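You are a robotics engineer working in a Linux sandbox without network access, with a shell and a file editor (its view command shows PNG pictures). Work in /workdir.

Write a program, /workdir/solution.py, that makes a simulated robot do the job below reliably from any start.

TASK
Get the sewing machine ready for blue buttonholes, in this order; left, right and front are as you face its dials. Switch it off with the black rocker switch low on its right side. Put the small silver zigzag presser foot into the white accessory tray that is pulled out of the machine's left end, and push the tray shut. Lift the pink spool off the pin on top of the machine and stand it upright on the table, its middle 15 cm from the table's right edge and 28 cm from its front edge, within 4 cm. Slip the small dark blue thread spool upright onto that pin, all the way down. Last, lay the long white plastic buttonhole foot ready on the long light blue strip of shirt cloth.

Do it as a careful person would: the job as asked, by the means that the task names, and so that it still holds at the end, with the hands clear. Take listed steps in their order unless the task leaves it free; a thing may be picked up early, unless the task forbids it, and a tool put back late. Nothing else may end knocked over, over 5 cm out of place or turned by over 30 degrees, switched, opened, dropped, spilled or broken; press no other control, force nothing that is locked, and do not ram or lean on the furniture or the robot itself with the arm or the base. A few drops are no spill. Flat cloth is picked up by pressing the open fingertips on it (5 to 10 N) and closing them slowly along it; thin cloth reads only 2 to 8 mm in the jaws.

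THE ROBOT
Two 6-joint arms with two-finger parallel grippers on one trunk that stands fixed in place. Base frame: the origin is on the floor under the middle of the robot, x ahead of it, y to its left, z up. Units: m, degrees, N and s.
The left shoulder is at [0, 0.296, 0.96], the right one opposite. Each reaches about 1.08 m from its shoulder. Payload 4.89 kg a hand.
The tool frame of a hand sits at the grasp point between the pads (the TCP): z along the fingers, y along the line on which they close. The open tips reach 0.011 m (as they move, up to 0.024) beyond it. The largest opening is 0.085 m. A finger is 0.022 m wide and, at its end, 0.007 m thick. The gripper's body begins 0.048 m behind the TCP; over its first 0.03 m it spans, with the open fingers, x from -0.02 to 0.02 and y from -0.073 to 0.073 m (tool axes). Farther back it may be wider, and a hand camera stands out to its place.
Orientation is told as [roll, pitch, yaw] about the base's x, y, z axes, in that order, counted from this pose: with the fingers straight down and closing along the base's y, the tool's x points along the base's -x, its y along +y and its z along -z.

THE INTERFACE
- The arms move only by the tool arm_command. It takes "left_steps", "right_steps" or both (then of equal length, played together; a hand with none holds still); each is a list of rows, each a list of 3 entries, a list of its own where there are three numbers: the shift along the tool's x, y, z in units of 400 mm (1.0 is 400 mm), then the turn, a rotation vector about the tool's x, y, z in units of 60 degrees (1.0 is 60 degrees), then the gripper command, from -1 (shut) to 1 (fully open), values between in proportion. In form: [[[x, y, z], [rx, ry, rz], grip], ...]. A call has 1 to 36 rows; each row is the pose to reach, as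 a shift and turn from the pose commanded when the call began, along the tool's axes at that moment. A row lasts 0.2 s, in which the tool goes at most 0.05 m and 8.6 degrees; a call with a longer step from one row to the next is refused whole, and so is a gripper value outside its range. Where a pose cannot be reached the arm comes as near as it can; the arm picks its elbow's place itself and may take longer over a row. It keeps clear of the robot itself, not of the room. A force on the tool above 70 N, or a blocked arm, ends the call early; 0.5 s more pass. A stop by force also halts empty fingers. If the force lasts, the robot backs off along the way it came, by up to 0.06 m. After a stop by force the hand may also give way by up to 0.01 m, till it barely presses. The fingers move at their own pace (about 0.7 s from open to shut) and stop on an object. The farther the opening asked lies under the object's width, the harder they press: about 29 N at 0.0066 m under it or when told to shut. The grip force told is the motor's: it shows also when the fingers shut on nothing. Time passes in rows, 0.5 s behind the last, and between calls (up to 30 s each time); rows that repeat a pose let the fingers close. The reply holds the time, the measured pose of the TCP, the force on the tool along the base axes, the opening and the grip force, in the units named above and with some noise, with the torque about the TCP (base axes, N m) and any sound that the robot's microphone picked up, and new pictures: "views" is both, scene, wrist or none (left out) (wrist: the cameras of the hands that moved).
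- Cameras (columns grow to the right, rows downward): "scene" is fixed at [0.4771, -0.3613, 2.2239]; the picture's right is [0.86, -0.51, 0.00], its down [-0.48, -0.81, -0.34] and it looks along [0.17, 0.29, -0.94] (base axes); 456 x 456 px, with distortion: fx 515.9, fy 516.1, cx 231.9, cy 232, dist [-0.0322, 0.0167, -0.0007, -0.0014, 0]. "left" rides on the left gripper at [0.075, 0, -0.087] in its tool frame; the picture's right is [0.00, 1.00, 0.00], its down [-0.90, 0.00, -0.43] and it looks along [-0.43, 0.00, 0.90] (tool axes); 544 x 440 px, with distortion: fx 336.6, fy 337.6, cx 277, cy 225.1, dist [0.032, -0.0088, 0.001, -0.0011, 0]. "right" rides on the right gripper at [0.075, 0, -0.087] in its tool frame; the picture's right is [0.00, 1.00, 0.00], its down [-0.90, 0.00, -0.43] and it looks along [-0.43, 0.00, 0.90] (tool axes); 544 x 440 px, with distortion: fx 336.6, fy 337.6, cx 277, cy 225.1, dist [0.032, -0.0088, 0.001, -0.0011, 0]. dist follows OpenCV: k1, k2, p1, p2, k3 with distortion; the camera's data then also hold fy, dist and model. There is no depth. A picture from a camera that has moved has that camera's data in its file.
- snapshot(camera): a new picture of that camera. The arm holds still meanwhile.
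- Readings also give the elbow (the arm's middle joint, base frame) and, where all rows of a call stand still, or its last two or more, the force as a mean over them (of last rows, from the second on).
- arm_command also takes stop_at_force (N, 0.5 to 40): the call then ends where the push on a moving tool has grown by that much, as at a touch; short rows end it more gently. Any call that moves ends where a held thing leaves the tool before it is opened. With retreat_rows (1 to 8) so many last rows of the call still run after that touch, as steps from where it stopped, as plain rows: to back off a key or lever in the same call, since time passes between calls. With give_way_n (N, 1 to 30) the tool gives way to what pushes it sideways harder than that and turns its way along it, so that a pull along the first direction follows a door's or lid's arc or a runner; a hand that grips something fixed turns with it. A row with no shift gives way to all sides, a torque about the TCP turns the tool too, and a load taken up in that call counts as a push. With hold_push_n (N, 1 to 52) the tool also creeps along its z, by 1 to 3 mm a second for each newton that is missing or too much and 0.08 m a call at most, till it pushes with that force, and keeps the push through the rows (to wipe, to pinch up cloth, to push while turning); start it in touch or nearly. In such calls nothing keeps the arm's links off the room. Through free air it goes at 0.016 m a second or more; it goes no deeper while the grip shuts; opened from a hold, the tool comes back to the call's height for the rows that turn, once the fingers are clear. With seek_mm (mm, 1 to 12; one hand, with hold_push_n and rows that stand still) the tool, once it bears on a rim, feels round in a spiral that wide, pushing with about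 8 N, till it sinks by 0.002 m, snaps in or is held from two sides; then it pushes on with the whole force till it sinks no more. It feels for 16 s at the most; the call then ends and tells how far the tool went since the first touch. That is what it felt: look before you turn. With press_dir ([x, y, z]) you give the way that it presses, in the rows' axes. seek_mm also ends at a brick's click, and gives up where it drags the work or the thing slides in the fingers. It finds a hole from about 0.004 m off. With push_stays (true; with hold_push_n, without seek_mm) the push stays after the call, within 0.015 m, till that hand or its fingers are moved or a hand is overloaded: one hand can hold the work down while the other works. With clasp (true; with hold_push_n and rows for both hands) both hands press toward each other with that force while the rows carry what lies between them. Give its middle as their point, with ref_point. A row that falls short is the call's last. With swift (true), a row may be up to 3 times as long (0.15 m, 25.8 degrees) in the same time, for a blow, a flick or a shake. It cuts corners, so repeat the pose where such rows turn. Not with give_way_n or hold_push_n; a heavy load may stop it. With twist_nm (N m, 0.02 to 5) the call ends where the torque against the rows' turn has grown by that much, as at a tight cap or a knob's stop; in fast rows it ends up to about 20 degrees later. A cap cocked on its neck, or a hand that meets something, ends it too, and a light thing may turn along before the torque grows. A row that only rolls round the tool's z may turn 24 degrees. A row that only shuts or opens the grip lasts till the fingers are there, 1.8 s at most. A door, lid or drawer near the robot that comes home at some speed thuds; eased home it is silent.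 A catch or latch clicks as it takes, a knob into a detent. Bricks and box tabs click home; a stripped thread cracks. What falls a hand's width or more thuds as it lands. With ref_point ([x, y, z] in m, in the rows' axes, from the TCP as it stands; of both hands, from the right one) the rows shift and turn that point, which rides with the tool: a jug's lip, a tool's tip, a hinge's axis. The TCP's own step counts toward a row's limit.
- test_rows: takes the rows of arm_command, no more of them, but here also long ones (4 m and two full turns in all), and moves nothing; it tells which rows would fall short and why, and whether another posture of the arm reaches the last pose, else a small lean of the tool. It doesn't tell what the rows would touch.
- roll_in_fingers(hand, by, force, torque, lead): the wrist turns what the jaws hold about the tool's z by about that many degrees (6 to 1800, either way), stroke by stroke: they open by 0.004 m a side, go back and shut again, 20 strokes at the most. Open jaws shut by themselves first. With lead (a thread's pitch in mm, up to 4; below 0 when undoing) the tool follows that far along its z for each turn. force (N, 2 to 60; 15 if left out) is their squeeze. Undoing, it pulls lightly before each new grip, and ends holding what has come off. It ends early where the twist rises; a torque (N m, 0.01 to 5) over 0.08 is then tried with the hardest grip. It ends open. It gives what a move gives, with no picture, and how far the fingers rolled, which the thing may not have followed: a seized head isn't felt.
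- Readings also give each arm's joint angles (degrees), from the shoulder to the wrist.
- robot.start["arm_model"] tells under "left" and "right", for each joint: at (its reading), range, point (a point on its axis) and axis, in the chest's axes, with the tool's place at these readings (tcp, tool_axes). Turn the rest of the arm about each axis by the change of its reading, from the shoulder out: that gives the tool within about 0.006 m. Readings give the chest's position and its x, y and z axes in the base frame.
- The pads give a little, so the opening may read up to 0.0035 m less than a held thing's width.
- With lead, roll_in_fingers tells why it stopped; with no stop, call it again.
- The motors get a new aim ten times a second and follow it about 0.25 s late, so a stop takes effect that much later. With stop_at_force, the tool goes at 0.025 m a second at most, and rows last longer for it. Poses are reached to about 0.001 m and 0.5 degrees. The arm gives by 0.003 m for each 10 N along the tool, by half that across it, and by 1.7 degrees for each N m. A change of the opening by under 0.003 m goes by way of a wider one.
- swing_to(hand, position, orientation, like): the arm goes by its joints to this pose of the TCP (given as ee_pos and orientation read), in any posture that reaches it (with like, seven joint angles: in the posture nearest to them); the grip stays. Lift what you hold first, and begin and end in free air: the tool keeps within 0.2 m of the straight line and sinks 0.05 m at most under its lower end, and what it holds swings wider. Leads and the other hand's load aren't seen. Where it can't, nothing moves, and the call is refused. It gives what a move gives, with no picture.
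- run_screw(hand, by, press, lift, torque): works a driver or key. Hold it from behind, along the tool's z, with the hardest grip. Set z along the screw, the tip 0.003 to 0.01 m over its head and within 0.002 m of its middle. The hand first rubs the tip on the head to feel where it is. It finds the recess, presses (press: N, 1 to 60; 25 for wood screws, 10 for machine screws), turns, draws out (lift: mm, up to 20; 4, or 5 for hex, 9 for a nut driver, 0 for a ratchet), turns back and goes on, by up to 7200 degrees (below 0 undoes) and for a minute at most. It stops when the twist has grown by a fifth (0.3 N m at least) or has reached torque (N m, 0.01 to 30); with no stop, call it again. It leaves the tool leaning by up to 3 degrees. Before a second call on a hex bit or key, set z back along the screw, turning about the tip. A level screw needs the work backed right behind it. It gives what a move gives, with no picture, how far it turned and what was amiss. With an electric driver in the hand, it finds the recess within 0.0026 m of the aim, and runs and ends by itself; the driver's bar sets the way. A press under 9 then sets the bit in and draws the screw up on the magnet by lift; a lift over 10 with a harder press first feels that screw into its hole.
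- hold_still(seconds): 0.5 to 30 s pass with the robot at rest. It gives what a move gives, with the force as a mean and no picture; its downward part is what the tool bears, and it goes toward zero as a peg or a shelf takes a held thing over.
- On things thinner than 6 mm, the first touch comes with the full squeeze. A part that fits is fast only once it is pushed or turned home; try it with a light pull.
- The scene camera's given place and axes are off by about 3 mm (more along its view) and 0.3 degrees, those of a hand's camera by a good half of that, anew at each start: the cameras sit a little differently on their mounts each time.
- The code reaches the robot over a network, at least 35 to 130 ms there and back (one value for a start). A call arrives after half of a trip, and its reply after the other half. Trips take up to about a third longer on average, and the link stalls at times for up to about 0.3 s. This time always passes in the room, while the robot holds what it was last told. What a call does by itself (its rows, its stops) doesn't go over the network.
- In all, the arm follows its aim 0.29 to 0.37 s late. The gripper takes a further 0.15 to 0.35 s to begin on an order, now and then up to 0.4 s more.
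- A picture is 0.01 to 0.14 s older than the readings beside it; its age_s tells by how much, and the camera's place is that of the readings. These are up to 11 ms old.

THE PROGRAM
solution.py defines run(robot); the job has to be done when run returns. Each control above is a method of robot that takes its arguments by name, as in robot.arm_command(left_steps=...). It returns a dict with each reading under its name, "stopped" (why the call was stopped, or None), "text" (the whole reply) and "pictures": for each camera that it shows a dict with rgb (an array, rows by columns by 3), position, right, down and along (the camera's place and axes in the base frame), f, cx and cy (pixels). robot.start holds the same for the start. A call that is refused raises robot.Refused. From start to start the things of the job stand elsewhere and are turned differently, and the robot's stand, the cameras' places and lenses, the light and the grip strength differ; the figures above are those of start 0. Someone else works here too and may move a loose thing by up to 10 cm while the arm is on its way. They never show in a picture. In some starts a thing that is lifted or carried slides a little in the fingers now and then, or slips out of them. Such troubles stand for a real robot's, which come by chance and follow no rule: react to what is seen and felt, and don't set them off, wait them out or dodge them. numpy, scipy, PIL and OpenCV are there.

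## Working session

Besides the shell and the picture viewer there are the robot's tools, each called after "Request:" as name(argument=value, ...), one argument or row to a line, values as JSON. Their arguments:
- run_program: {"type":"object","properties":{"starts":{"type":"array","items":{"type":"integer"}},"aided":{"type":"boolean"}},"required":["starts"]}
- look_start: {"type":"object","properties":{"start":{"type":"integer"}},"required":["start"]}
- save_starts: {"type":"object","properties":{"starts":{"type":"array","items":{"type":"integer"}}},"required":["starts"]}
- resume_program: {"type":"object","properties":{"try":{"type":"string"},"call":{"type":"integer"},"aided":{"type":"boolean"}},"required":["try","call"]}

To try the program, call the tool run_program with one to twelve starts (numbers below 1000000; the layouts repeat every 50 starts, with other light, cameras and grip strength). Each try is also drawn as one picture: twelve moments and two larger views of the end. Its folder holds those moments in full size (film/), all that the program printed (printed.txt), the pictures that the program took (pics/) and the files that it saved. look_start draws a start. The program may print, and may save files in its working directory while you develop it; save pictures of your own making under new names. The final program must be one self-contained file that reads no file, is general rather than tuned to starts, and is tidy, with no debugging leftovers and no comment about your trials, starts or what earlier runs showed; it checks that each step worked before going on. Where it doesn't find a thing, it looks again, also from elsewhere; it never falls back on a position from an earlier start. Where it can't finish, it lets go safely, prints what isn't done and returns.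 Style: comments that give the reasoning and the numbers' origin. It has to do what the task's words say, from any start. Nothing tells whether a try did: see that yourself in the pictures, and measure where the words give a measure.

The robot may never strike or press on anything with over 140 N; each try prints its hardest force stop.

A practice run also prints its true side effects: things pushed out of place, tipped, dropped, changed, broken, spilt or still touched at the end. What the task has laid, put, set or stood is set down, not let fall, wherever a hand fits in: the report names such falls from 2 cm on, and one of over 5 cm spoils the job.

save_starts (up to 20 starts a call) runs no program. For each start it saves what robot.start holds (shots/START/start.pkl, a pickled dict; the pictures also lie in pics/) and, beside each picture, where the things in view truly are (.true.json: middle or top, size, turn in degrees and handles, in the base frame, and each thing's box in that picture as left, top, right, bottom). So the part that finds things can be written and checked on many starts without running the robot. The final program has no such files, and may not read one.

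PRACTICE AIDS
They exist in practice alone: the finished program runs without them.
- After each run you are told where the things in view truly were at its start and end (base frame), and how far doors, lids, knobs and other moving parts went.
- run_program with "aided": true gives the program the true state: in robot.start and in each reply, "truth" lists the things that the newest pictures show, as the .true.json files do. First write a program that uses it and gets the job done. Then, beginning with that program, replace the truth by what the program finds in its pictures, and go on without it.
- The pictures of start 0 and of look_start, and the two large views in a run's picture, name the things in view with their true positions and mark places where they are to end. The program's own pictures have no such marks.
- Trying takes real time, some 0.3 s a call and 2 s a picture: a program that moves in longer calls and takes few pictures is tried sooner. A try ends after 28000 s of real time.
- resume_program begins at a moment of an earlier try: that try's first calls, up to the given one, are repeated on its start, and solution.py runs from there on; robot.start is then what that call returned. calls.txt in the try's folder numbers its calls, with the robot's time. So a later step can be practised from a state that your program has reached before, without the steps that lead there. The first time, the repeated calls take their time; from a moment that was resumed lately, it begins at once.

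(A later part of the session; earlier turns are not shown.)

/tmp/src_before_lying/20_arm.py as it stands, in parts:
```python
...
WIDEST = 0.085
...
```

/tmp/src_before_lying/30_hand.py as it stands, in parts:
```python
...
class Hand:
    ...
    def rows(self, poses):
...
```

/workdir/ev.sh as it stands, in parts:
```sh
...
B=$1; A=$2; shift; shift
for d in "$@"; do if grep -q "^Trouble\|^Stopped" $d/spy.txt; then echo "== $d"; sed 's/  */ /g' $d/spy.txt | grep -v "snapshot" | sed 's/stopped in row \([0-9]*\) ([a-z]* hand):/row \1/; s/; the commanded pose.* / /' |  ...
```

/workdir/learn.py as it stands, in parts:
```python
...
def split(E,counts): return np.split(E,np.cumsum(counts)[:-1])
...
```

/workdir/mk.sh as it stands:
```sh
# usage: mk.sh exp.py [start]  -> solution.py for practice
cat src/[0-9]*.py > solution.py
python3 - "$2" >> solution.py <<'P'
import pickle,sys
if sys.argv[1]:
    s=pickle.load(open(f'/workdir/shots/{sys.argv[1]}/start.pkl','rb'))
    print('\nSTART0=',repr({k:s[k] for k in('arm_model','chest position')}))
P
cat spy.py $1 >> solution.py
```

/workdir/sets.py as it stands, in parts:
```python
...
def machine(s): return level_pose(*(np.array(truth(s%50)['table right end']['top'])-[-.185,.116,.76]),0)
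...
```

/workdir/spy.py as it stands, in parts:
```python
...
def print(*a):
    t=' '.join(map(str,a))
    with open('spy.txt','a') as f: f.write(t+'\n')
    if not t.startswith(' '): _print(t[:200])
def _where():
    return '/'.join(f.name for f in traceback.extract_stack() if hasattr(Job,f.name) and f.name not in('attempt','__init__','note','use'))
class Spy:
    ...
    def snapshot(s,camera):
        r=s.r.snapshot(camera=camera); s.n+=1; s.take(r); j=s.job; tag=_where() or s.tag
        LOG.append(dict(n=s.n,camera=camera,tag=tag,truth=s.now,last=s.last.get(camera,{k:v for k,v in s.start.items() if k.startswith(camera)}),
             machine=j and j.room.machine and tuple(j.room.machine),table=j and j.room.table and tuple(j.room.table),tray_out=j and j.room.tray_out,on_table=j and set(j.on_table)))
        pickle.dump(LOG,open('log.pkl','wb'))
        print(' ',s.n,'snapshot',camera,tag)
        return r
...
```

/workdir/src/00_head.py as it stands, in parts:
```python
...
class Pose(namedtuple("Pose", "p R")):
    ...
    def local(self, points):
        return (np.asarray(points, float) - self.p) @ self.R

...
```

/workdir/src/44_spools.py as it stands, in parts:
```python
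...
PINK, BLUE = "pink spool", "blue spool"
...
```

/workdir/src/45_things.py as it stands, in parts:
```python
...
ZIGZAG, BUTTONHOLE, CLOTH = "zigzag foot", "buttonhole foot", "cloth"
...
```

View /workdir/v/a.png

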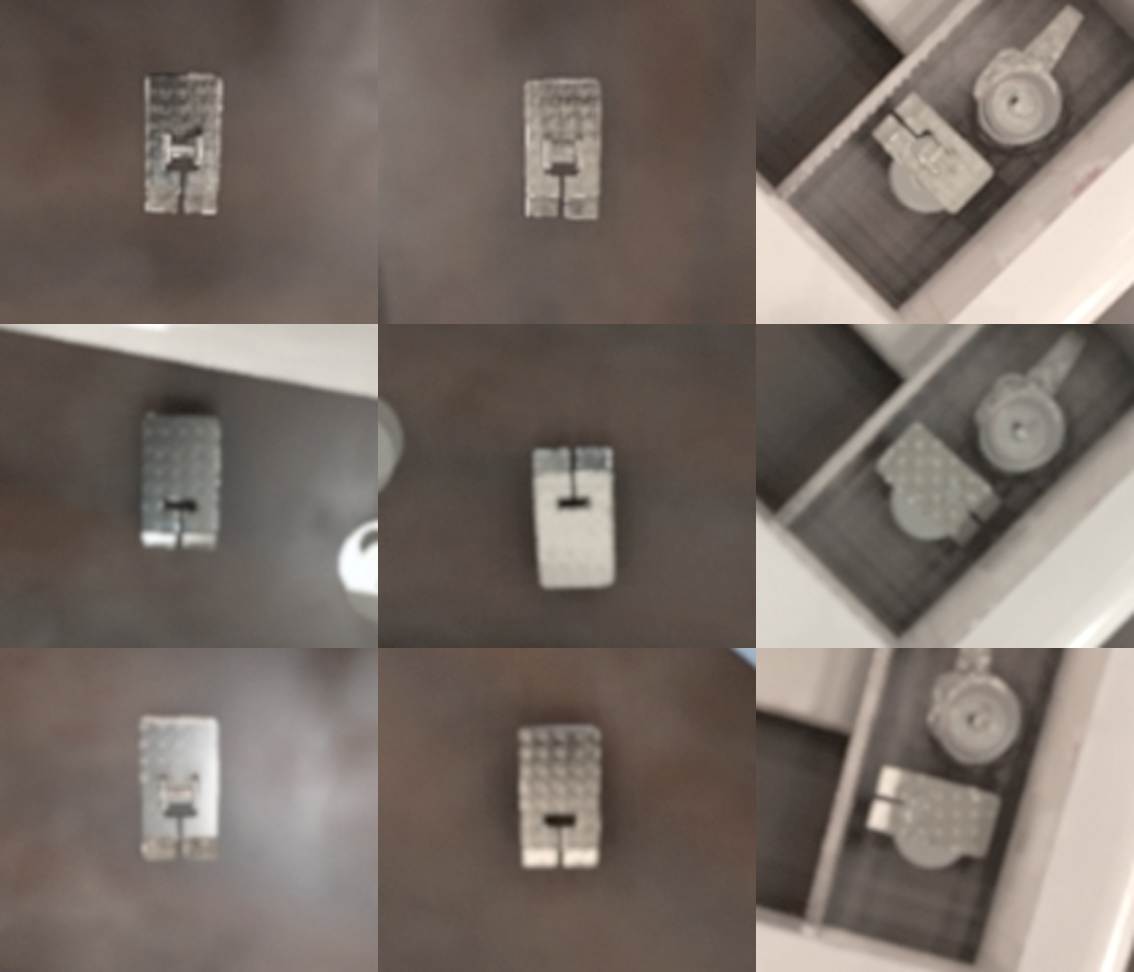

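Request:
run_program(
  starts=[95,96,97,98,99,101,102,103,104,105,106,107],
)

```text
start 95: the program ran to its end; ended at 477 s after 241 calls; force stops 0; side effects: none; picture: runs/029_start95/film.png
truly, at the start (base frame, m): power switch middle [0.774, -0.049, 0.818], turned to 12.0 degrees (shut -12.0, open 12.0); zigzag presser foot middle [0.483, 0.316, 0.763], turned -169.0 degrees; accessory tray top [0.779, 0.312, 0.782], turned -90.0 degrees; accessory tray middle [0.771, 0.354, 0.812], slid to 0.1 (shut 0.0, open 0.1); thread spool middle [0.82, 0.024, 1.081], turned -59.0 degrees; table right end top [0.635, 0.14, 0.76], turned -90.0 degrees; thread spool middle [0.51, 0.076, 0.787], turned -160.0 degrees; spool pin top [0.82, 0.024, 1.054], turned -90.0 degrees; white buttonhole foot middle [0.552, 0.192, 0.764], turned 103.0 degrees; shirt placket strip middle [0.382, 0.165, 0.761]; thread tension dial middle [0.734, 0.163, 1.008], turned to -0.0 degrees (shut -50.0, open 50.0); reverse key middle [0.737, 0.225, 0.972], slid to -0.0 (shut 0.0, open 0.003); start and stop key middle [0.737, 0.225, 0.946], slid to -0.0 (shut 0.0, open 0.003); stitch dial middle [0.731, 0.004, 1.0], turned to -60.0 degrees (shut -100.0, open 100.0); winder spindle middle [0.776, -0.006, 1.06], turned to -0.0 degrees (shut 0.0, open 360.0)
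truly, at the end (base frame, m): power switch middle [0.774, -0.049, 0.818], turned to -12.0 degrees (shut -12.0, open 12.0); accessory tray middle [0.771, 0.254, 0.812], slid to 0.0 (shut 0.0, open 0.1); thread spool middle [0.585, 0.101, 0.787], turned -8.0 degrees; table right end top [0.635, 0.14, 0.76], turned -90.0 degrees; thread spool middle [0.82, 0.025, 1.081], turned -94.0 degrees; spool pin top [0.82, 0.024, 1.054], turned -90.0 degrees; white buttonhole foot middle [0.386, 0.173, 0.765], turned 176.0 degrees; shirt placket strip middle [0.382, 0.165, 0.761]
truly, parts that move: power switch turns from -12 (shut) to 12 (open) degrees: 12 at the start, -12 to 12 on the way, -12 at the end; accessory tray slides from 0 (shut) to 100 (open) mm: 100 at the start, -0 to 100 on the way, 0 at the end; thread tension dial turns from -50 (shut) to 50 (open) degrees: -0 at the start, -0 to -0 on the way, 0 at the end; reverse key slides from 0 (shut) to 3 (open) mm: -0 at the start, -0 to -0 on the way, -0 at the end; start and stop key slides from 0 (shut) to 3 (open) mm: -0 at the start, -0 to -0 on the way, -0 at the end; stitch dial turns from -100 (shut) to 100 (open) degrees: -60 at the start, -60 to -60 on the way, -60 at the end; winder spindle turns from 0 (shut) to 360 (open) degrees: -0 at the start, -0 to -0 on the way, 0 at the end; bobbin winder slides from 0 (shut) to 10 (open) mm: 0 at the start, 0 to 0 on the way, 0 at the end
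Trouble: the blue spool slipped out of the fingers.
All steps are done.

start 96: the program ran to its end; ended at 332 s after 166 calls; force stops 0; side effects: none; picture: runs/029_start96/film.png
truly, at the start (base frame, m): power switch middle [0.774, -0.049, 0.818], turned to 12.0 degrees (shut -12.0, open 12.0); zigzag presser foot middle [0.524, 0.325, 0.763], turned 147.0 degrees; accessory tray top [0.779, 0.312, 0.782], turned -90.0 degrees; accessory tray middle [0.771, 0.354, 0.812], slid to 0.1 (shut 0.0, open 0.1); thread spool middle [0.82, 0.024, 1.081], turned -59.0 degrees; table right end top [0.635, 0.14, 0.76], turned -90.0 degrees; thread spool middle [0.474, 0.042, 0.787], turned -110.0 degrees; white buttonhole foot middle [0.569, 0.238, 0.764], turned 82.0 degrees; shirt placket strip middle [0.382, 0.165, 0.761]; stitch dial middle [0.731, 0.004, 1.0], turned to -60.0 degrees (shut -100.0, open 100.0); winder spindle middle [0.776, -0.006, 1.06], turned to -0.0 degrees (shut 0.0, open 360.0); bobbin winder middle [0.776, 0.001, 1.056], slid to 0.0 (shut 0.0, open 0.01); thread tension dial middle [0.734, 0.163, 1.008], turned to -0.0 degrees (shut -50.0, open 50.0); reverse key middle [0.737, 0.225, 0.972], slid to -0.0 (shut 0.0, open 0.003)
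truly, at the end (base frame, m): accessory tray middle [0.771, 0.254, 0.812], slid to 0.0 (shut 0.0, open 0.1); thread spool middle [0.585, 0.103, 0.787], turned -9.0 degrees; table right end top [0.635, 0.14, 0.76], turned -90.0 degrees; thread spool middle [0.82, 0.024, 1.081], turned -180.0 degrees; white buttonhole foot middle [0.38, 0.157, 0.765], turned -4.0 degrees; shirt placket strip middle [0.382, 0.165, 0.761]; thread tension dial middle [0.734, 0.163, 1.008], turned to 0.0 degrees (shut -50.0, open 50.0)
truly, parts that move: power switch turns from -12 (shut) to 12 (open) degrees: 12 at the start, -12 to 12 on the way, -12 at the end; accessory tray slides from 0 (shut) to 100 (open) mm: 100 at the start, -0 to 100 on the way, 0 at the end; stitch dial turns from -100 (shut) to 100 (open) degrees: -60 at the start, -60 to -60 on the way, -60 at the end; winder spindle turns from 0 (shut) to 360 (open) degrees: -0 at the start, -0 to -0 on the way, 0 at the end; bobbin winder slides from 0 (shut) to 10 (open) mm: 0 at the start, 0 to 0 on the way, 0 at the end; thread tension dial turns from -50 (shut) to 50 (open) degrees: -0 at the start, -0 to -0 on the way, 0 at the end; reverse key slides from 0 (shut) to 3 (open) mm: -0 at the start, -0 to -0 on the way, -0 at the end; start and stop key slides from 0 (shut) to 3 (open) mm: -0 at the start, -0 to -0 on the way, -0 at the end
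All steps are done.

start 97: the program ran to its end; ended at 343 s after 168 calls; force stops 0; side effects: none; picture: runs/029_start97/film.png
truly, at the start (base frame, m): power switch middle [0.724, -0.199, 0.818], turned to 12.0 degrees (shut -12.0, open 12.0); zigzag presser foot middle [0.424, 0.187, 0.763], turned -117.0 degrees; accessory tray top [0.729, 0.162, 0.782], turned -90.0 degrees; accessory tray middle [0.721, 0.204, 0.812], slid to 0.1 (shut 0.0, open 0.1); thread spool middle [0.77, -0.126, 1.081], turned -59.0 degrees; table right end top [0.585, -0.01, 0.76], turned -90.0 degrees; thread spool middle [0.44, -0.063, 0.787], turned 96.0 degrees; spool pin top [0.77, -0.126, 1.054], turned -90.0 degrees; white buttonhole foot middle [0.534, 0.117, 0.764], turned 104.0 degrees; shirt placket strip middle [0.332, 0.015, 0.761]; winder spindle middle [0.726, -0.156, 1.06], turned to -0.0 degrees (shut 0.0, open 360.0); bobbin winder middle [0.726, -0.149, 1.056], slid to 0.0 (shut 0.0, open 0.01); stitch dial middle [0.681, -0.146, 1.0], turned to -60.0 degrees (shut -100.0, open 100.0); hand wheel middle [0.747, -0.209, 0.998], turned to 0.0 degrees (shut 0.0, open 360.0); stitch length dial middle [0.681, -0.146, 0.928], turned to 45.0 degrees (shut -90.0, open 90.0); thread tension dial middle [0.684, 0.013, 1.008], turned to -0.0 degrees (shut -50.0, open 50.0)
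truly, at the end (base frame, m): power switch middle [0.724, -0.199, 0.818], turned to -12.0 degrees (shut -12.0, open 12.0); accessory tray middle [0.721, 0.104, 0.812], slid to 0.0 (shut 0.0, open 0.1); thread spool middle [0.532, -0.05, 0.787], turned -9.0 degrees; table right end top [0.585, -0.01, 0.76], turned -90.0 degrees; thread spool middle [0.768, -0.127, 1.081], turned 26.0 degrees; spool pin top [0.77, -0.126, 1.054], turned -90.0 degrees; white buttonhole foot middle [0.33, 0.005, 0.765], turned -4.0 degrees; shirt placket strip middle [0.332, 0.015, 0.761]; winder spindle middle [0.726, -0.156, 1.06], turned to -0.0 degrees (shut 0.0, open 360.0); stitch dial middle [0.681, -0.146, 1.0], turned to -60.0 degrees (shut -100.0, open 100.0); bobbin winder middle [0.726, -0.149, 1.056], slid to 0.0 (shut 0.0, open 0.01); hand wheel middle [0.747, -0.209, 0.998], turned to -0.0 degrees (shut 0.0, open 360.0)
truly, parts that move: power switch turns from -12 (shut) to 12 (open) degrees: 12 at the start, -12 to 12 on the way, -12 at the end; accessory tray slides from 0 (shut) to 100 (open) mm: 100 at the start, -0 to 100 on the way, 0 at the end; winder spindle turns from 0 (shut) to 360 (open) degrees: -0 at the start, -0 to -0 on the way, -0 at the end; bobbin winder slides from 0 (shut) to 10 (open) mm: 0 at the start, 0 to 0 on the way, 0 at the end; stitch dial turns from -100 (shut) to 100 (open) degrees: -60 at the start, -60 to -60 on the way, -60 at the end; hand wheel turns from 0 (shut) to 360 (open) degrees: 0 at the start, 0 to 0 on the way, -0 at the end; stitch length dial turns from -90 (shut) to 90 (open) degrees: 45 at the start, 45 to 45 on the way, 45 at the end; thread tension dial turns from -50 (shut) to 50 (open) degrees: -0 at the start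, -0 to -0 on the way, 0 at the end
All steps are done.

start 98: the program ran to its end; ended at 365 s after 186 calls; force stops 0; side effects: none; picture: runs/029_start98/film.png
truly, at the start (base frame, m): zigzag presser foot middle [0.513, 0.23, 0.763], turned -146.0 degrees; accessory tray top [0.779, 0.212, 0.782], turned -90.0 degrees; accessory tray middle [0.771, 0.254, 0.812], slid to 0.1 (shut 0.0, open 0.1); thread spool middle [0.82, -0.076, 1.081], turned -59.0 degrees; table right end top [0.635, 0.04, 0.76], turned -90.0 degrees; thread spool middle [0.477, -0.005, 0.787], turned 137.0 degrees; spool pin top [0.82, -0.076, 1.054], turned -90.0 degrees; white buttonhole foot middle [0.578, 0.146, 0.764], turned -151.0 degrees; shirt placket strip middle [0.382, 0.065, 0.761]
truly, at the end (base frame, m): accessory tray middle [0.771, 0.154, 0.812], slid to 0.0 (shut 0.0, open 0.1); thread spool middle [0.584, 0.001, 0.787], turned -14.0 degrees; table right end top [0.635, 0.04, 0.76], turned -90.0 degrees; thread spool middle [0.819, -0.076, 1.081], turned 56.0 degrees; white buttonhole foot middle [0.385, 0.075, 0.765], turned 177.0 degrees; shirt placket strip middle [0.382, 0.065, 0.761]
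truly, parts that move: accessory tray slides from 0 (shut) to 100 (open) mm: 100 at the start, -0 to 100 on the way, 0 at the end; reverse key slides from 0 (shut) to 3 (open) mm: -0 at the start, -0 to -0 on the way, -0 at the end; thread tension dial turns from -50 (shut) to 50 (open) degrees: -0 at the start, -0 to -0 on the way, -0 at the end; winder spindle turns from 0 (shut) to 360 (open) degrees: -0 at the start, -0 to -0 on the way, -0 at the end; bobbin winder slides from 0 (shut) to 10 (open) mm: 0 at the start, 0 to 0 on the way, 0 at the end; stitch dial turns from -100 (shut) to 100 (open) degrees: -60 at the start, -60 to -60 on the way, -60 at the end; power switch turns from -12 (shut) to 12 (open) degrees: 12 at the start, -12 to 12 on the way, -12 at the end; hand wheel turns from 0 (shut) to 360 (open) degrees: 0 at the start, 0 to 0 on the way, 0 at the end
Trouble: the buttonhole foot slipped out of the fingers.
All steps are done.

start 99: the program ran to its end; ended at 319 s after 164 calls; force stops 0; side effects: none; picture: runs/029_start99/film.png
truly, at the start (base frame, m): power switch middle [0.724, -0.099, 0.818], turned to 12.0 degrees (shut -12.0, open 12.0); zigzag presser foot middle [0.42, 0.238, 0.763], turned 141.0 degrees; accessory tray top [0.729, 0.262, 0.782], turned -90.0 degrees; accessory tray middle [0.721, 0.304, 0.812], slid to 0.1 (shut 0.0, open 0.1); thread spool middle [0.77, -0.026, 1.081], turned -59.0 degrees; table right end top [0.585, 0.09, 0.76], turned -90.0 degrees; thread spool middle [0.462, 0.046, 0.787], turned -139.0 degrees; spool pin top [0.77, -0.026, 1.054], turned -90.0 degrees; white buttonhole foot middle [0.533, 0.167, 0.764], turned -5.0 degrees; shirt placket strip middle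 [0.332, 0.115, 0.761]; stitch dial middle [0.681, -0.046, 1.0], turned to -60.0 degrees (shut -100.0, open 100.0); winder spindle middle [0.726, -0.056, 1.06], turned to -0.0 degrees (shut 0.0, open 360.0); bobbin winder middle [0.726, -0.049, 1.056], slid to 0.0 (shut 0.0, open 0.01); thread tension dial middle [0.684, 0.113, 1.008], turned to -0.0 degrees (shut -50.0, open 50.0); reverse key middle [0.687, 0.175, 0.972], slid to -0.0 (shut 0.0, open 0.003)
truly, at the end (base frame, m): power switch middle [0.724, -0.099, 0.818], turned to -12.0 degrees (shut -12.0, open 12.0); accessory tray middle [0.721, 0.204, 0.812], slid to 0.0 (shut 0.0, open 0.1); thread spool middle [0.542, 0.043, 0.787], turned -16.0 degrees; table right end top [0.585, 0.09, 0.76], turned -90.0 degrees; thread spool middle [0.769, -0.025, 1.081], turned 171.0 degrees; white buttonhole foot middle [0.33, 0.104, 0.765], turned -4.0 degrees; shirt placket strip middle [0.333, 0.114, 0.761]
truly, parts that move: power switch turns from -12 (shut) to 12 (open) degrees: 12 at the start, -12 to 12 on the way, -12 at the end; accessory tray slides from 0 (shut) to 100 (open) mm: 100 at the start, -0 to 100 on the way, 0 at the end; stitch dial turns from -100 (shut) to 100 (open) degrees: -60 at the start, -60 to -60 on the way, -60 at the end; winder spindle turns from 0 (shut) to 360 (open) degrees: -0 at the start, -0 to -0 on the way, -0 at the end; bobbin winder slides from 0 (shut) to 10 (open) mm: 0 at the start, 0 to 0 on the way, 0 at the end; thread tension dial turns from -50 (shut) to 50 (open) degrees: -0 at the start, -0 to -0 on the way, 0 at the end; reverse key slides from 0 (shut) to 3 (open) mm: -0 at the start, -0 to -0 on the way, -0 at the end; start and stop key slides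 from 0 (shut) to 3 (open) mm: -0 at the start, -0 to -0 on the way, -0 at the end
All steps are done.

start 101: the program ran to its end; ended at 371 s after 186 calls; force stops 0; side effects: none; picture: runs/029_start101/film.png
truly, at the start (base frame, m): power switch middle [0.824, -0.099, 0.818], turned to 12.0 degrees (shut -12.0, open 12.0); zigzag presser foot middle [0.532, 0.269, 0.763], turned 59.0 degrees; accessory tray top [0.829, 0.262, 0.782], turned -90.0 degrees; accessory tray middle [0.821, 0.304, 0.812], slid to 0.1 (shut 0.0, open 0.1); thread spool middle [0.87, -0.026, 1.081], turned -59.0 degrees; table right end top [0.685, 0.09, 0.76], turned -90.0 degrees; thread spool middle [0.632, -0.003, 0.787], turned -144.0 degrees; spool pin top [0.87, -0.026, 1.054], turned -90.0 degrees; white buttonhole foot middle [0.62, 0.245, 0.764], turned 133.0 degrees; shirt placket strip middle [0.432, 0.115, 0.761]
truly, at the end (base frame, m): power switch middle [0.824, -0.099, 0.818], turned to -12.0 degrees (shut -12.0, open 12.0); accessory tray middle [0.821, 0.204, 0.812], slid to 0.0 (shut 0.0, open 0.1); thread spool middle [0.633, 0.075, 0.787], turned -15.0 degrees; table right end top [0.685, 0.09, 0.76], turned -90.0 degrees; thread spool middle [0.869, -0.027, 1.081], turned 150.0 degrees; spool pin top [0.87, -0.026, 1.054], turned -90.0 degrees; white buttonhole foot middle [0.435, 0.122, 0.765], turned 176.0 degrees; shirt placket strip middle [0.432, 0.115, 0.761]
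truly, parts that move: power switch turns from -12 (shut) to 12 (open) degrees: 12 at the start, -12 to 12 on the way, -12 at the end; accessory tray slides from 0 (shut) to 100 (open) mm: 100 at the start, -0 to 100 on the way, 0 at the end; winder spindle turns from 0 (shut) to 360 (open) degrees: -0 at the start, -0 to -0 on the way, 0 at the end; bobbin winder slides from 0 (shut) to 10 (open) mm: 0 at the start, 0 to 0 on the way, 0 at the end; stitch dial turns from -100 (shut) to 100 (open) degrees: -60 at the start, -60 to -60 on the way, -60 at the end; thread tension dial turns from -50 (shut) to 50 (open) degrees: -0 at the start, -0 to -0 on the way, 0 at the end; hand wheel turns from 0 (shut) to 360 (open) degrees: 0 at the start, 0 to 0 on the way, 0 at the end; stitch length dial turns from -90 (shut) to 90 (open) degrees: 45 at the start, 45 to 45 on the way, 45 at the end
Trouble: the buttonhole foot slipped out of the fingers.
All steps are done.

start 102: the program ran to its end; ended at 341 s after 163 calls; force stops 0; side effects: none; picture: runs/029_start102/film.png
truly, at the start (base frame, m): power switch middle [0.774, -0.049, 0.818], turned to 12.0 degrees (shut -12.0, open 12.0); zigzag presser foot middle [0.495, 0.27, 0.763], turned 3.0 degrees; accessory tray top [0.779, 0.312, 0.782], turned -90.0 degrees; accessory tray middle [0.771, 0.354, 0.812], slid to 0.1 (shut 0.0, open 0.1); thread spool middle [0.82, 0.024, 1.081], turned -59.0 degrees; table right end top [0.635, 0.14, 0.76], turned -90.0 degrees; thread spool middle [0.505, 0.044, 0.787], turned -83.0 degrees; spool pin top [0.82, 0.024, 1.054], turned -90.0 degrees; white buttonhole foot middle [0.621, 0.221, 0.764], turned 106.0 degrees; shirt placket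 strip middle [0.382, 0.165, 0.761]; thread tension dial middle [0.734, 0.163, 1.008], turned to -0.0 degrees (shut -50.0, open 50.0); reverse key middle [0.737, 0.225, 0.972], slid to -0.0 (shut 0.0, open 0.003); start and stop key middle [0.737, 0.225, 0.946], slid to -0.0 (shut 0.0, open 0.003); stitch dial middle [0.731, 0.004, 1.0], turned to -60.0 degrees (shut -100.0, open 100.0)
truly, at the end (base frame, m): power switch middle [0.774, -0.049, 0.818], turned to -12.0 degrees (shut -12.0, open 12.0); accessory tray middle [0.771, 0.254, 0.812], slid to 0.0 (shut 0.0, open 0.1); thread spool middle [0.585, 0.102, 0.787], turned -8.0 degrees; table right end top [0.635, 0.14, 0.76], turned -90.0 degrees; thread spool middle [0.819, 0.023, 1.081], turned -153.0 degrees; spool pin top [0.82, 0.024, 1.054], turned -90.0 degrees; white buttonhole foot middle [0.387, 0.174, 0.765], turned 176.0 degrees; shirt placket strip middle [0.382, 0.165, 0.761]
truly, parts that move: power switch turns from -12 (shut) to 12 (open) degrees: 12 at the start, -12 to 12 on the way, -12 at the end; accessory tray slides from 0 (shut) to 100 (open) mm: 100 at the start, -0 to 100 on the way, 0 at the end; thread tension dial turns from -50 (shut) to 50 (open) degrees: -0 at the start, -0 to -0 on the way, -0 at the end; reverse key slides from 0 (shut) to 3 (open) mm: -0 at the start, -0 to -0 on the way, -0 at the end; start and stop key slides from 0 (shut) to 3 (open) mm: -0 at the start, -0 to -0 on the way, -0 at the end; stitch dial turns from -100 (shut) to 100 (open) degrees: -60 at the start, -60 to -60 on the way, -60 at the end; winder spindle turns from 0 (shut) to 360 (open) degrees: -0 at the start, -0 to -0 on the way, -0 at the end; bobbin winder slides from 0 (shut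) to 10 (open) mm: 0 at the start, 0 to 0 on the way, 0 at the end
All steps are done.

start 103: the program ran to its end; ended at 397 s after 197 calls; force stops 0; side effects: none; picture: runs/029_start103/film.png
truly, at the start (base frame, m): power switch middle [0.874, 0.051, 0.818], turned to 12.0 degrees (shut -12.0, open 12.0); zigzag presser foot middle [0.611, 0.359, 0.763], turned 163.0 degrees; accessory tray top [0.879, 0.412, 0.782], turned -90.0 degrees; accessory tray middle [0.871, 0.454, 0.812], slid to 0.1 (shut 0.0, open 0.1); thread spool middle [0.92, 0.124, 1.081], turned -59.0 degrees; table right end top [0.735, 0.24, 0.76], turned -90.0 degrees; thread spool middle [0.602, 0.184, 0.787], turned 48.0 degrees; spool pin top [0.92, 0.124, 1.054], turned -90.0 degrees; white buttonhole foot middle [0.692, 0.305, 0.764], turned 14.0 degrees; shirt placket strip middle [0.482, 0.265, 0.761]
truly, at the end (base frame, m): power switch middle [0.874, 0.051, 0.818], turned to -12.0 degrees (shut -12.0, open 12.0); accessory tray middle [0.871, 0.354, 0.812], slid to 0.0 (shut 0.0, open 0.1); thread spool middle [0.683, 0.19, 0.787], turned 2.0 degrees; table right end top [0.735, 0.24, 0.76], turned -90.0 degrees; thread spool middle [0.92, 0.123, 1.081], turned -13.0 degrees; spool pin top [0.92, 0.124, 1.054], turned -90.0 degrees; white buttonhole foot middle [0.481, 0.257, 0.765], turned -4.0 degrees; shirt placket strip middle [0.482, 0.265, 0.761]
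truly, parts that move: power switch turns from -12 (shut) to 12 (open) degrees: 12 at the start, -12 to 12 on the way, -12 at the end; accessory tray slides from 0 (shut) to 100 (open) mm: 100 at the start, -0 to 100 on the way, 0 at the end; winder spindle turns from 0 (shut) to 360 (open) degrees: -0 at the start, -0 to -0 on the way, 0 at the end; bobbin winder slides from 0 (shut) to 10 (open) mm: 0 at the start, 0 to 0 on the way, 0 at the end; stitch dial turns from -100 (shut) to 100 (open) degrees: -60 at the start, -60 to -60 on the way, -60 at the end; thread tension dial turns from -50 (shut) to 50 (open) degrees: -0 at the start, -0 to -0 on the way, 0 at the end; hand wheel turns from 0 (shut) to 360 (open) degrees: 0 at the start, 0 to 0 on the way, 0 at the end; stitch length dial turns from -90 (shut) to 90 (open) degrees: 45 at the start, 45 to 45 on the way, 45 at the end
Trouble: the fingers missed the zigzag foot.
Trouble: the buttonhole foot slipped out of the fingers.
All steps are done.

start 104: the program ran to its end; ended at 332 s after 167 calls; force stops 0; side effects: none; picture: runs/029_start104/film.png
truly, at the start (base frame, m): power switch middle [0.774, -0.099, 0.818], turned to 12.0 degrees (shut -12.0, open 12.0); zigzag presser foot middle [0.469, 0.261, 0.763], turned 127.0 degrees; accessory tray middle [0.771, 0.304, 0.812], slid to 0.1 (shut 0.0, open 0.1); thread spool middle [0.82, -0.026, 1.081], turned -59.0 degrees; table right end top [0.635, 0.09, 0.76], turned -90.0 degrees; thread spool middle [0.535, 0.048, 0.787], turned -60.0 degrees; spool pin top [0.82, -0.026, 1.054], turned -90.0 degrees; white buttonhole foot middle [0.61, 0.138, 0.764], turned 129.0 degrees; shirt placket strip middle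 [0.382, 0.115, 0.761]; thread tension dial middle [0.734, 0.113, 1.008], turned to -0.0 degrees (shut -50.0, open 50.0); reverse key middle [0.737, 0.175, 0.972], slid to -0.0 (shut 0.0, open 0.003); start and stop key middle [0.737, 0.175, 0.946], slid to -0.0 (shut 0.0, open 0.003)
truly, at the end (base frame, m): accessory tray middle [0.771, 0.204, 0.812], slid to 0.0 (shut 0.0, open 0.1); thread spool middle [0.608, 0.048, 0.787], turned -15.0 degrees; table right end top [0.635, 0.09, 0.76], turned -90.0 degrees; thread spool middle [0.821, -0.026, 1.081], turned -115.0 degrees; white buttonhole foot middle [0.386, 0.125, 0.765], turned 176.0 degrees; shirt placket strip middle [0.382, 0.115, 0.761]
truly, parts that move: power switch turns from -12 (shut) to 12 (open) degrees: 12 at the start, -12 to 12 on the way, -12 at the end; accessory tray slides from 0 (shut) to 100 (open) mm: 100 at the start, -0 to 100 on the way, 0 at the end; thread tension dial turns from -50 (shut) to 50 (open) degrees: -0 at the start, -0 to -0 on the way, -0 at the end; reverse key slides from 0 (shut) to 3 (open) mm: -0 at the start, -0 to -0 on the way, -0 at the end; start and stop key slides from 0 (shut) to 3 (open) mm: -0 at the start, -0 to -0 on the way, -0 at the end; winder spindle turns from 0 (shut) to 360 (open) degrees: -0 at the start, -0 to -0 on the way, -0 at the end; bobbin winder slides from 0 (shut) to 10 (open) mm: 0 at the start, 0 to 0 on the way, 0 at the end; stitch dial turns from -100 (shut) to 100 (open) degrees: -60 at the start, -60 to -60 on the way, -60 at the end
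All steps are done.

start 105: the program ran to its end; ended at 348 s after 172 calls; force stops 0; side effects: none; picture: runs/029_start105/film.png
truly, at the start (base frame, m): power switch middle [0.774, -0.049, 0.818], turned to 12.0 degrees (shut -12.0, open 12.0); zigzag presser foot middle [0.646, 0.333, 0.763], turned 159.0 degrees; accessory tray middle [0.771, 0.354, 0.812], slid to 0.1 (shut 0.0, open 0.1); thread spool middle [0.82, 0.024, 1.081], turned -59.0 degrees; table right end top [0.635, 0.14, 0.76], turned -90.0 degrees; thread spool middle [0.515, 0.063, 0.787], turned 41.0 degrees; white buttonhole foot middle [0.563, 0.222, 0.764], turned 97.0 degrees; shirt placket strip middle [0.382, 0.165, 0.761]; stitch dial middle [0.731, 0.004, 1.0], turned to -60.0 degrees (shut -100.0, open 100.0); winder spindle middle [0.776, -0.006, 1.06], turned to -0.0 degrees (shut 0.0, open 360.0); bobbin winder middle [0.776, 0.001, 1.056], slid to 0.0 (shut 0.0, open 0.01)
truly, at the end (base frame, m): power switch middle [0.774, -0.049, 0.818], turned to -12.0 degrees (shut -12.0, open 12.0); accessory tray middle [0.771, 0.254, 0.812], slid to 0.0 (shut 0.0, open 0.1); thread spool middle [0.585, 0.1, 0.787], turned 2.0 degrees; table right end top [0.635, 0.14, 0.76], turned -90.0 degrees; thread spool middle [0.819, 0.025, 1.081], turned -27.0 degrees; white buttonhole foot middle [0.379, 0.155, 0.765], turned -4.0 degrees; shirt placket strip middle [0.382, 0.165, 0.761]
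truly, parts that move: power switch turns from -12 (shut) to 12 (open) degrees: 12 at the start, -12 to 12 on the way, -12 at the end; accessory tray slides from 0 (shut) to 100 (open) mm: 100 at the start, -0 to 100 on the way, 0 at the end; stitch dial turns from -100 (shut) to 100 (open) degrees: -60 at the start, -60 to -60 on the way, -60 at the end; winder spindle turns from 0 (shut) to 360 (open) degrees: -0 at the start, -0 to -0 on the way, 0 at the end; bobbin winder slides from 0 (shut) to 10 (open) mm: 0 at the start, 0 to 0 on the way, 0 at the end; thread tension dial turns from -50 (shut) to 50 (open) degrees: -0 at the start, -0 to -0 on the way, 0 at the end; reverse key slides from 0 (shut) to 3 (open) mm: -0 at the start, -0 to -0 on the way, -0 at the end; start and stop key slides from 0 (shut) to 3 (open) mm: -0 at the start, -0 to -0 on the way, -0 at the end
All steps are done.

start 106: the program ran to its end; ended at 413 s after 198 calls; force stops 0; side effects: none; picture: runs/029_start106/film.png
truly, at the start (base frame, m): power switch middle [0.724, -0.099, 0.818], turned to 12.0 degrees (shut -12.0, open 12.0); zigzag presser foot middle [0.48, 0.175, 0.763], turned 61.0 degrees; accessory tray top [0.729, 0.262, 0.782], turned -90.0 degrees; accessory tray middle [0.721, 0.304, 0.812], slid to 0.1 (shut 0.0, open 0.1); thread spool middle [0.77, -0.026, 1.081], turned -59.0 degrees; table right end top [0.585, 0.09, 0.76], turned -90.0 degrees; thread spool middle [0.444, 0.013, 0.787], turned 25.0 degrees; spool pin top [0.77, -0.026, 1.054], turned -90.0 degrees; white buttonhole foot middle [0.51, 0.114, 0.764], turned 106.0 degrees; shirt placket strip middle [0.332, 0.115, 0.761]; reverse key middle [0.687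, 0.175, 0.972], slid to -0.0 (shut 0.0, open 0.003); thread tension dial middle [0.684, 0.113, 1.008], turned to -0.0 degrees (shut -50.0, open 50.0); stitch dial middle [0.681, -0.046, 1.0], turned to -60.0 degrees (shut -100.0, open 100.0); winder spindle middle [0.726, -0.056, 1.06], turned to -0.0 degrees (shut 0.0, open 360.0); bobbin winder middle [0.726, -0.049, 1.056], slid to 0.0 (shut 0.0, open 0.01); start and stop key middle [0.687, 0.175, 0.946], slid to -0.0 (shut 0.0, open 0.003)
truly, at the end (base frame, m): accessory tray middle [0.721, 0.204, 0.812], slid to 0.0 (shut 0.0, open 0.1); thread spool middle [0.537, 0.047, 0.787], turned -16.0 degrees; table right end top [0.585, 0.09, 0.76], turned -90.0 degrees; thread spool middle [0.769, -0.027, 1.081], turned -58.0 degrees; white buttonhole foot middle [0.334, 0.126, 0.765], turned 176.0 degrees; shirt placket strip middle [0.332, 0.115, 0.761]; thread tension dial middle [0.684, 0.113, 1.008], turned to -0.0 degrees (shut -50.0, open 50.0)
truly, parts that move: power switch turns from -12 (shut) to 12 (open) degrees: 12 at the start, -12 to 12 on the way, -12 at the end; accessory tray slides from 0 (shut) to 100 (open) mm: 100 at the start, -0 to 100 on the way, 0 at the end; reverse key slides from 0 (shut) to 3 (open) mm: -0 at the start, -0 to -0 on the way, -0 at the end; thread tension dial turns from -50 (shut) to 50 (open) degrees: -0 at the start, -0 to -0 on the way, -0 at the end; stitch dial turns from -100 (shut) to 100 (open) degrees: -60 at the start, -60 to -60 on the way, -60 at the end; winder spindle turns from 0 (shut) to 360 (open) degrees: -0 at the start, -0 to -0 on the way, -0 at the end; bobbin winder slides from 0 (shut) to 10 (open) mm: 0 at the start, 0 to 0 on the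 way, 0 at the end; start and stop key slides from 0 (shut) to 3 (open) mm: -0 at the start, -0 to -0 on the way, -0 at the end
Trouble: the zigzag foot slipped out of the fingers.
Trouble: the fingers missed the zigzag foot.
All steps are done.

start 107: the program ran to its end; ended at 345 s after 171 calls; force stops 0; side effects: none; picture: runs/029_start107/film.png
truly, at the start (base frame, m): power switch middle [0.824, -0.099, 0.818], turned to 12.0 degrees (shut -12.0, open 12.0); zigzag presser foot middle [0.656, 0.228, 0.763], turned 4.0 degrees; accessory tray top [0.829, 0.262, 0.782], turned -90.0 degrees; accessory tray middle [0.821, 0.304, 0.812], slid to 0.1 (shut 0.0, open 0.1); thread spool middle [0.87, -0.026, 1.081], turned -59.0 degrees; table right end top [0.685, 0.09, 0.76], turned -90.0 degrees; thread spool middle [0.663, -0.01, 0.787], turned -163.0 degrees; spool pin top [0.87, -0.026, 1.054], turned -90.0 degrees; white buttonhole foot middle [0.634, 0.146, 0.764], turned -139.0 degrees; shirt placket strip middle [0.432, 0.115, 0.761]
truly, at the end (base frame, m): power switch middle [0.824, -0.099, 0.818], turned to -12.0 degrees (shut -12.0, open 12.0); accessory tray middle [0.821, 0.204, 0.812], slid to 0.0 (shut 0.0, open 0.1); thread spool middle [0.608, 0.046, 0.787], turned -55.0 degrees; table right end top [0.685, 0.09, 0.76], turned -90.0 degrees; thread spool middle [0.869, -0.026, 1.081], turned 147.0 degrees; white buttonhole foot middle [0.435, 0.122, 0.765], turned 176.0 degrees; shirt placket strip middle [0.432, 0.116, 0.761]
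truly, parts that move: power switch turns from -12 (shut) to 12 (open) degrees: 12 at the start, -12 to 12 on the way, -12 at the end; accessory tray slides from 0 (shut) to 100 (open) mm: 100 at the start, -0 to 100 on the way, 0 at the end; winder spindle turns from 0 (shut) to 360 (open) degrees: -0 at the start, -0 to -0 on the way, -0 at the end; bobbin winder slides from 0 (shut) to 10 (open) mm: 0 at the start, 0 to 0 on the way, 0 at the end; stitch dial turns from -100 (shut) to 100 (open) degrees: -60 at the start, -60 to -60 on the way, -60 at the end; thread tension dial turns from -50 (shut) to 50 (open) degrees: -0 at the start, -0 to -0 on the way, -0 at the end; hand wheel turns from 0 (shut) to 360 (open) degrees: 0 at the start, 0 to 0 on the way, 0 at the end; stitch length dial turns from -90 (shut) to 90 (open) degrees: 45 at the start, 45 to 45 on the way, 45 at the end
All steps are done.
```

```bash
cd /workdir; for s in 98 101 103 106 95; do echo == $s; sed 's/  */ /g' runs/029_start$s/spy.txt | grep -v snapshot | sed 's/stopped in row \([0-9]*\) ([a-z]* hand):/row \1/; s/; the commanded pose.* / /' | grep -B6 -A0 "slipped" | cut -c1-150; done; grep -h "left the tool" runs/029_start98/spy.txt | head -2; grep -n "left the tool" -r runs/029_start98/calls.txt | head -2 | cut -c1-400
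```

```text
== 98
 143 284.9 l 3 [0.5701, 0.1558, 0.7988] [0.2, 0.0, -60.6] F [0.3, 0.6, 0.0] w 0.0347 take_foot
 144 288.1 l 16 stop=2.5 [0.5717, 0.1546, 0.7834] [-0.2, 0.2, -61.1] F [-0.4, 0.0, 0.3] w 0.0347 TOUCH take_foot
 145 290.0 l 1 [0.5719, 0.1546, 0.7841] [0.0, 0.1, -61.1] F [0.2, -0.3, 2.5] w 0.0209 take_foot
 146 291.1 l 1 [0.5719, 0.1546, 0.7841] [0.0, 0.1, -61.1] F [0.2, 0.2, 3.1] w 0.0209 take_foot
 147 292.1 l 2 [0.5719, 0.1547, 0.8008] [0.0, 0.1, -61.1] F [-0.4, -0.5, 0.8] w 0.0201 lay_buttonhole_foot
 148 293.2 l 5 [0.5702, 0.1546, 0.8004] [-0.1, 0.1, -60.9] F [0.1, 1.0, -0.4] w 0.0001 row 2 the held thing left the tool lay_buttonhole_foot
Trouble: the buttonhole foot slipped out of the fingers.
== 101
 142 285.3 l 3 [0.6259, 0.2532, 0.798] [0.2, 0.3, 44.0] F [0.8, -0.3, -0.6] w 0.0351 take_foot
 143 286.5 l 2 [0.627, 0.255, 0.7982] [-0.1, -0.3, 44.0] F [-0.7, 0.0, 0.0] w 0.0351 take_foot
 144 289.6 l 16 stop=2.5 [0.6272, 0.2549, 0.7829] [-0.1, -0.3, 44.0] F [-0.1, 0.2, 0.6] w 0.0351 TOUCH take_foot
 145 291.0 l 1 [0.6272, 0.2546, 0.784] [-0.2, 0.0, 44.0] F [0.1, 0.1, 2.9] w 0.0207 take_foot
 146 292.4 l 1 [0.6271, 0.2547, 0.784] [-0.1, 0.0, 44.0] F [-0.1, 1.0, 2.9] w 0.0207 take_foot
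 147 294.6 l 2 [0.6267, 0.2554, 0.8014] [-0.1, 0.1, 44.0] F [-1.1, 0.5, -0.5] w 0.0 row 2 the held thing left the tool lay_buttonhole_foot
Trouble: the buttonhole foot slipped out of the fingers.
== 103
 154 313.6 l 3 [0.6965, 0.2953, 0.7985] [0.0, 0.0, 104.1] F [-0.3, 0.6, 0.0] w 0.0344 take_foot
 155 317.0 l 16 stop=2.5 [0.6965, 0.2947, 0.7831] [0.0, 0.0, 104.1] F [0.1, 0.0, -0.1] w 0.0344 TOUCH take_foot
 156 319.0 l 1 [0.6965, 0.2945, 0.7839] [0.0, 0.0, 104.1] F [-0.5, -0.3, 3.3] w 0.0207 take_foot
 157 320.1 l 1 [0.6965, 0.2945, 0.7839] [0.0, 0.0, 104.1] F [-1.6, 0.4, 3.7] w 0.0207 take_foot
 158 321.3 l 2 [0.6951, 0.2938, 0.801] [0.0, 0.0, 104.1] F [-0.4, -0.3, 0.3] w 0.0207 lay_buttonhole_foot
 159 323.6 l 5 [0.5891, 0.2697, 0.8009] [0.0, 0.0, 95.6] F [0.4, -0.4, -0.7] w 0.0 row 5 the held thing left the tool lay_buttonhole_foot
Trouble: the buttonhole foot slipped out of the fingers.
== 106
 43 92.4 l 3 [0.483, 0.1729, 0.7971] [0.3, -0.1, -28.8] F [-0.8, 0.0, -1.0] w 0.0296 take_foot
 44 93.6 l 2 [0.4848, 0.1727, 0.7988] [-0.3, 0.2, -28.9] F [0.2, -0.2, -0.5] w 0.0296 take_foot
 45 96.8 l 16 stop=2.5 [0.4858, 0.1723, 0.7836] [-0.2, -0.2, -28.9] F [-1.1, -0.2, 1.1] w 0.0296 TOUCH take_foot
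 46 98.2 l 1 [0.4861, 0.1721, 0.7843] [-0.2, -0.2, -28.9] F [0.8, 1.0, 2.7] w 0.016 take_foot
 47 99.4 l 1 [0.4852, 0.1725, 0.7843] [-0.1, -0.2, -28.9] F [0.9, 0.8, 3.4] w 0.016 take_foot
 48 101.9 l 4 [0.4851, 0.1714, 0.8531] [-0.2, -0.2, -28.9] F [0.3, -0.5, -0.3] w 0.0 row 4 the held thing left the tool stow_zigzag_foot
Trouble: the zigzag foot slipped out of the fingers.
== 95
 109 226.9 r 3 [0.5136, 0.0693, 0.8462] [0.2, 51.9, -59.6] F [-0.3, -0.6, 0.4] w 0.0461 grip_spool
 110 229.4 r 9 stop=2.5 [0.5145, 0.0689, 0.802] [0.1, 52.0, -59.7] F [0.3, 0.5, 0.0] w 0.0461 grip_spool
 112 230.7 r 2 [0.5145, 0.0689, 0.8022] [0.2, 51.9, -59.7] F [0.0, 0.8, -0.1] w 0.0461 grip_spool
 113 232.6 r 1 [0.5143, 0.0689, 0.8023] [0.2, 51.9, -60.1] F [-0.2, 0.5, 0.5] w 0.028 shut_on_spool
 114 234.2 r 4 [0.5146, 0.0688, 0.872] [0.1, 51.9, -60.2] F [0.2, 0.0, 0.0] w 0.028 take_spool
 116 238.1 r 19 [0.6175, 0.0446, 1.0316] [-1.2, 43.5, -84.1] F [-0.4, 0.1, 0.4] w 0.0 row 8 the held thing left the tool mount_blue_spool
Trouble: the blue spool slipped out of the fingers.
  148 293.2 l 5 [0.5702, 0.1546, 0.8004] [-0.1, 0.1, -60.9] F [0.1, 1.0, -0.4] w 0.0001 stopped in row 2 (left hand): the held thing left the tool; the commanded pose is now the measured one lay_buttonhole_foot
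```

```bash
cd /workdir; cat > e10.py <<'P'
# practice only: let things go in mid-carry, to try the recovery
DROP=[ZIGZAG,PINK,BLUE]
_ac=Spy.arm_command
def arm_command(s,**k):
    side='left' if 'left_steps' in k else 'right'; h=getattr(s.job,side); rows=k[side+'_steps']
    if h.holding in DROP and len(rows)>=8 and 'stop_at_force' not in k and _where().split('/')[0] in('stow_zigzag_foot','stand_pink_spool','mount_blue_spool'):
        DROP.remove(h.holding); rng=np.random.default_rng(int(s.job.room.machine.p[0]*1e7)+len(DROP)); at=int(rng.integers(0,len(rows)-1))
        wide=2*(h.opening+.008)/WIDEST-1
        print('DROP',h.holding,at,'of',len(rows))
        _ac(s,**{side+'_steps':[[a,b,g if i<at else wide] for i,(a,b,g) in enumerate(rows[:at+4])]})
        r=dict(_ac(s,**{side+'_steps':[[[0,0,0],[0,0,0],-1]]})); r['stopped']='the held thing left the tool'
        s.snapshot(camera='scene'); M=s.job.room.machine
        print('   LANDED',[(t['name'][:6],M.local(t['centre']).round(3).tolist(),t.get('tilt')) for t in s.now or [] if t['name'] in('thread spool','zigzag presser foot')])
        return r
    return _ac(s,**k)
Spy.arm_command=arm_command
P
bash mk.sh e10.py
```

```text
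(no output)
```

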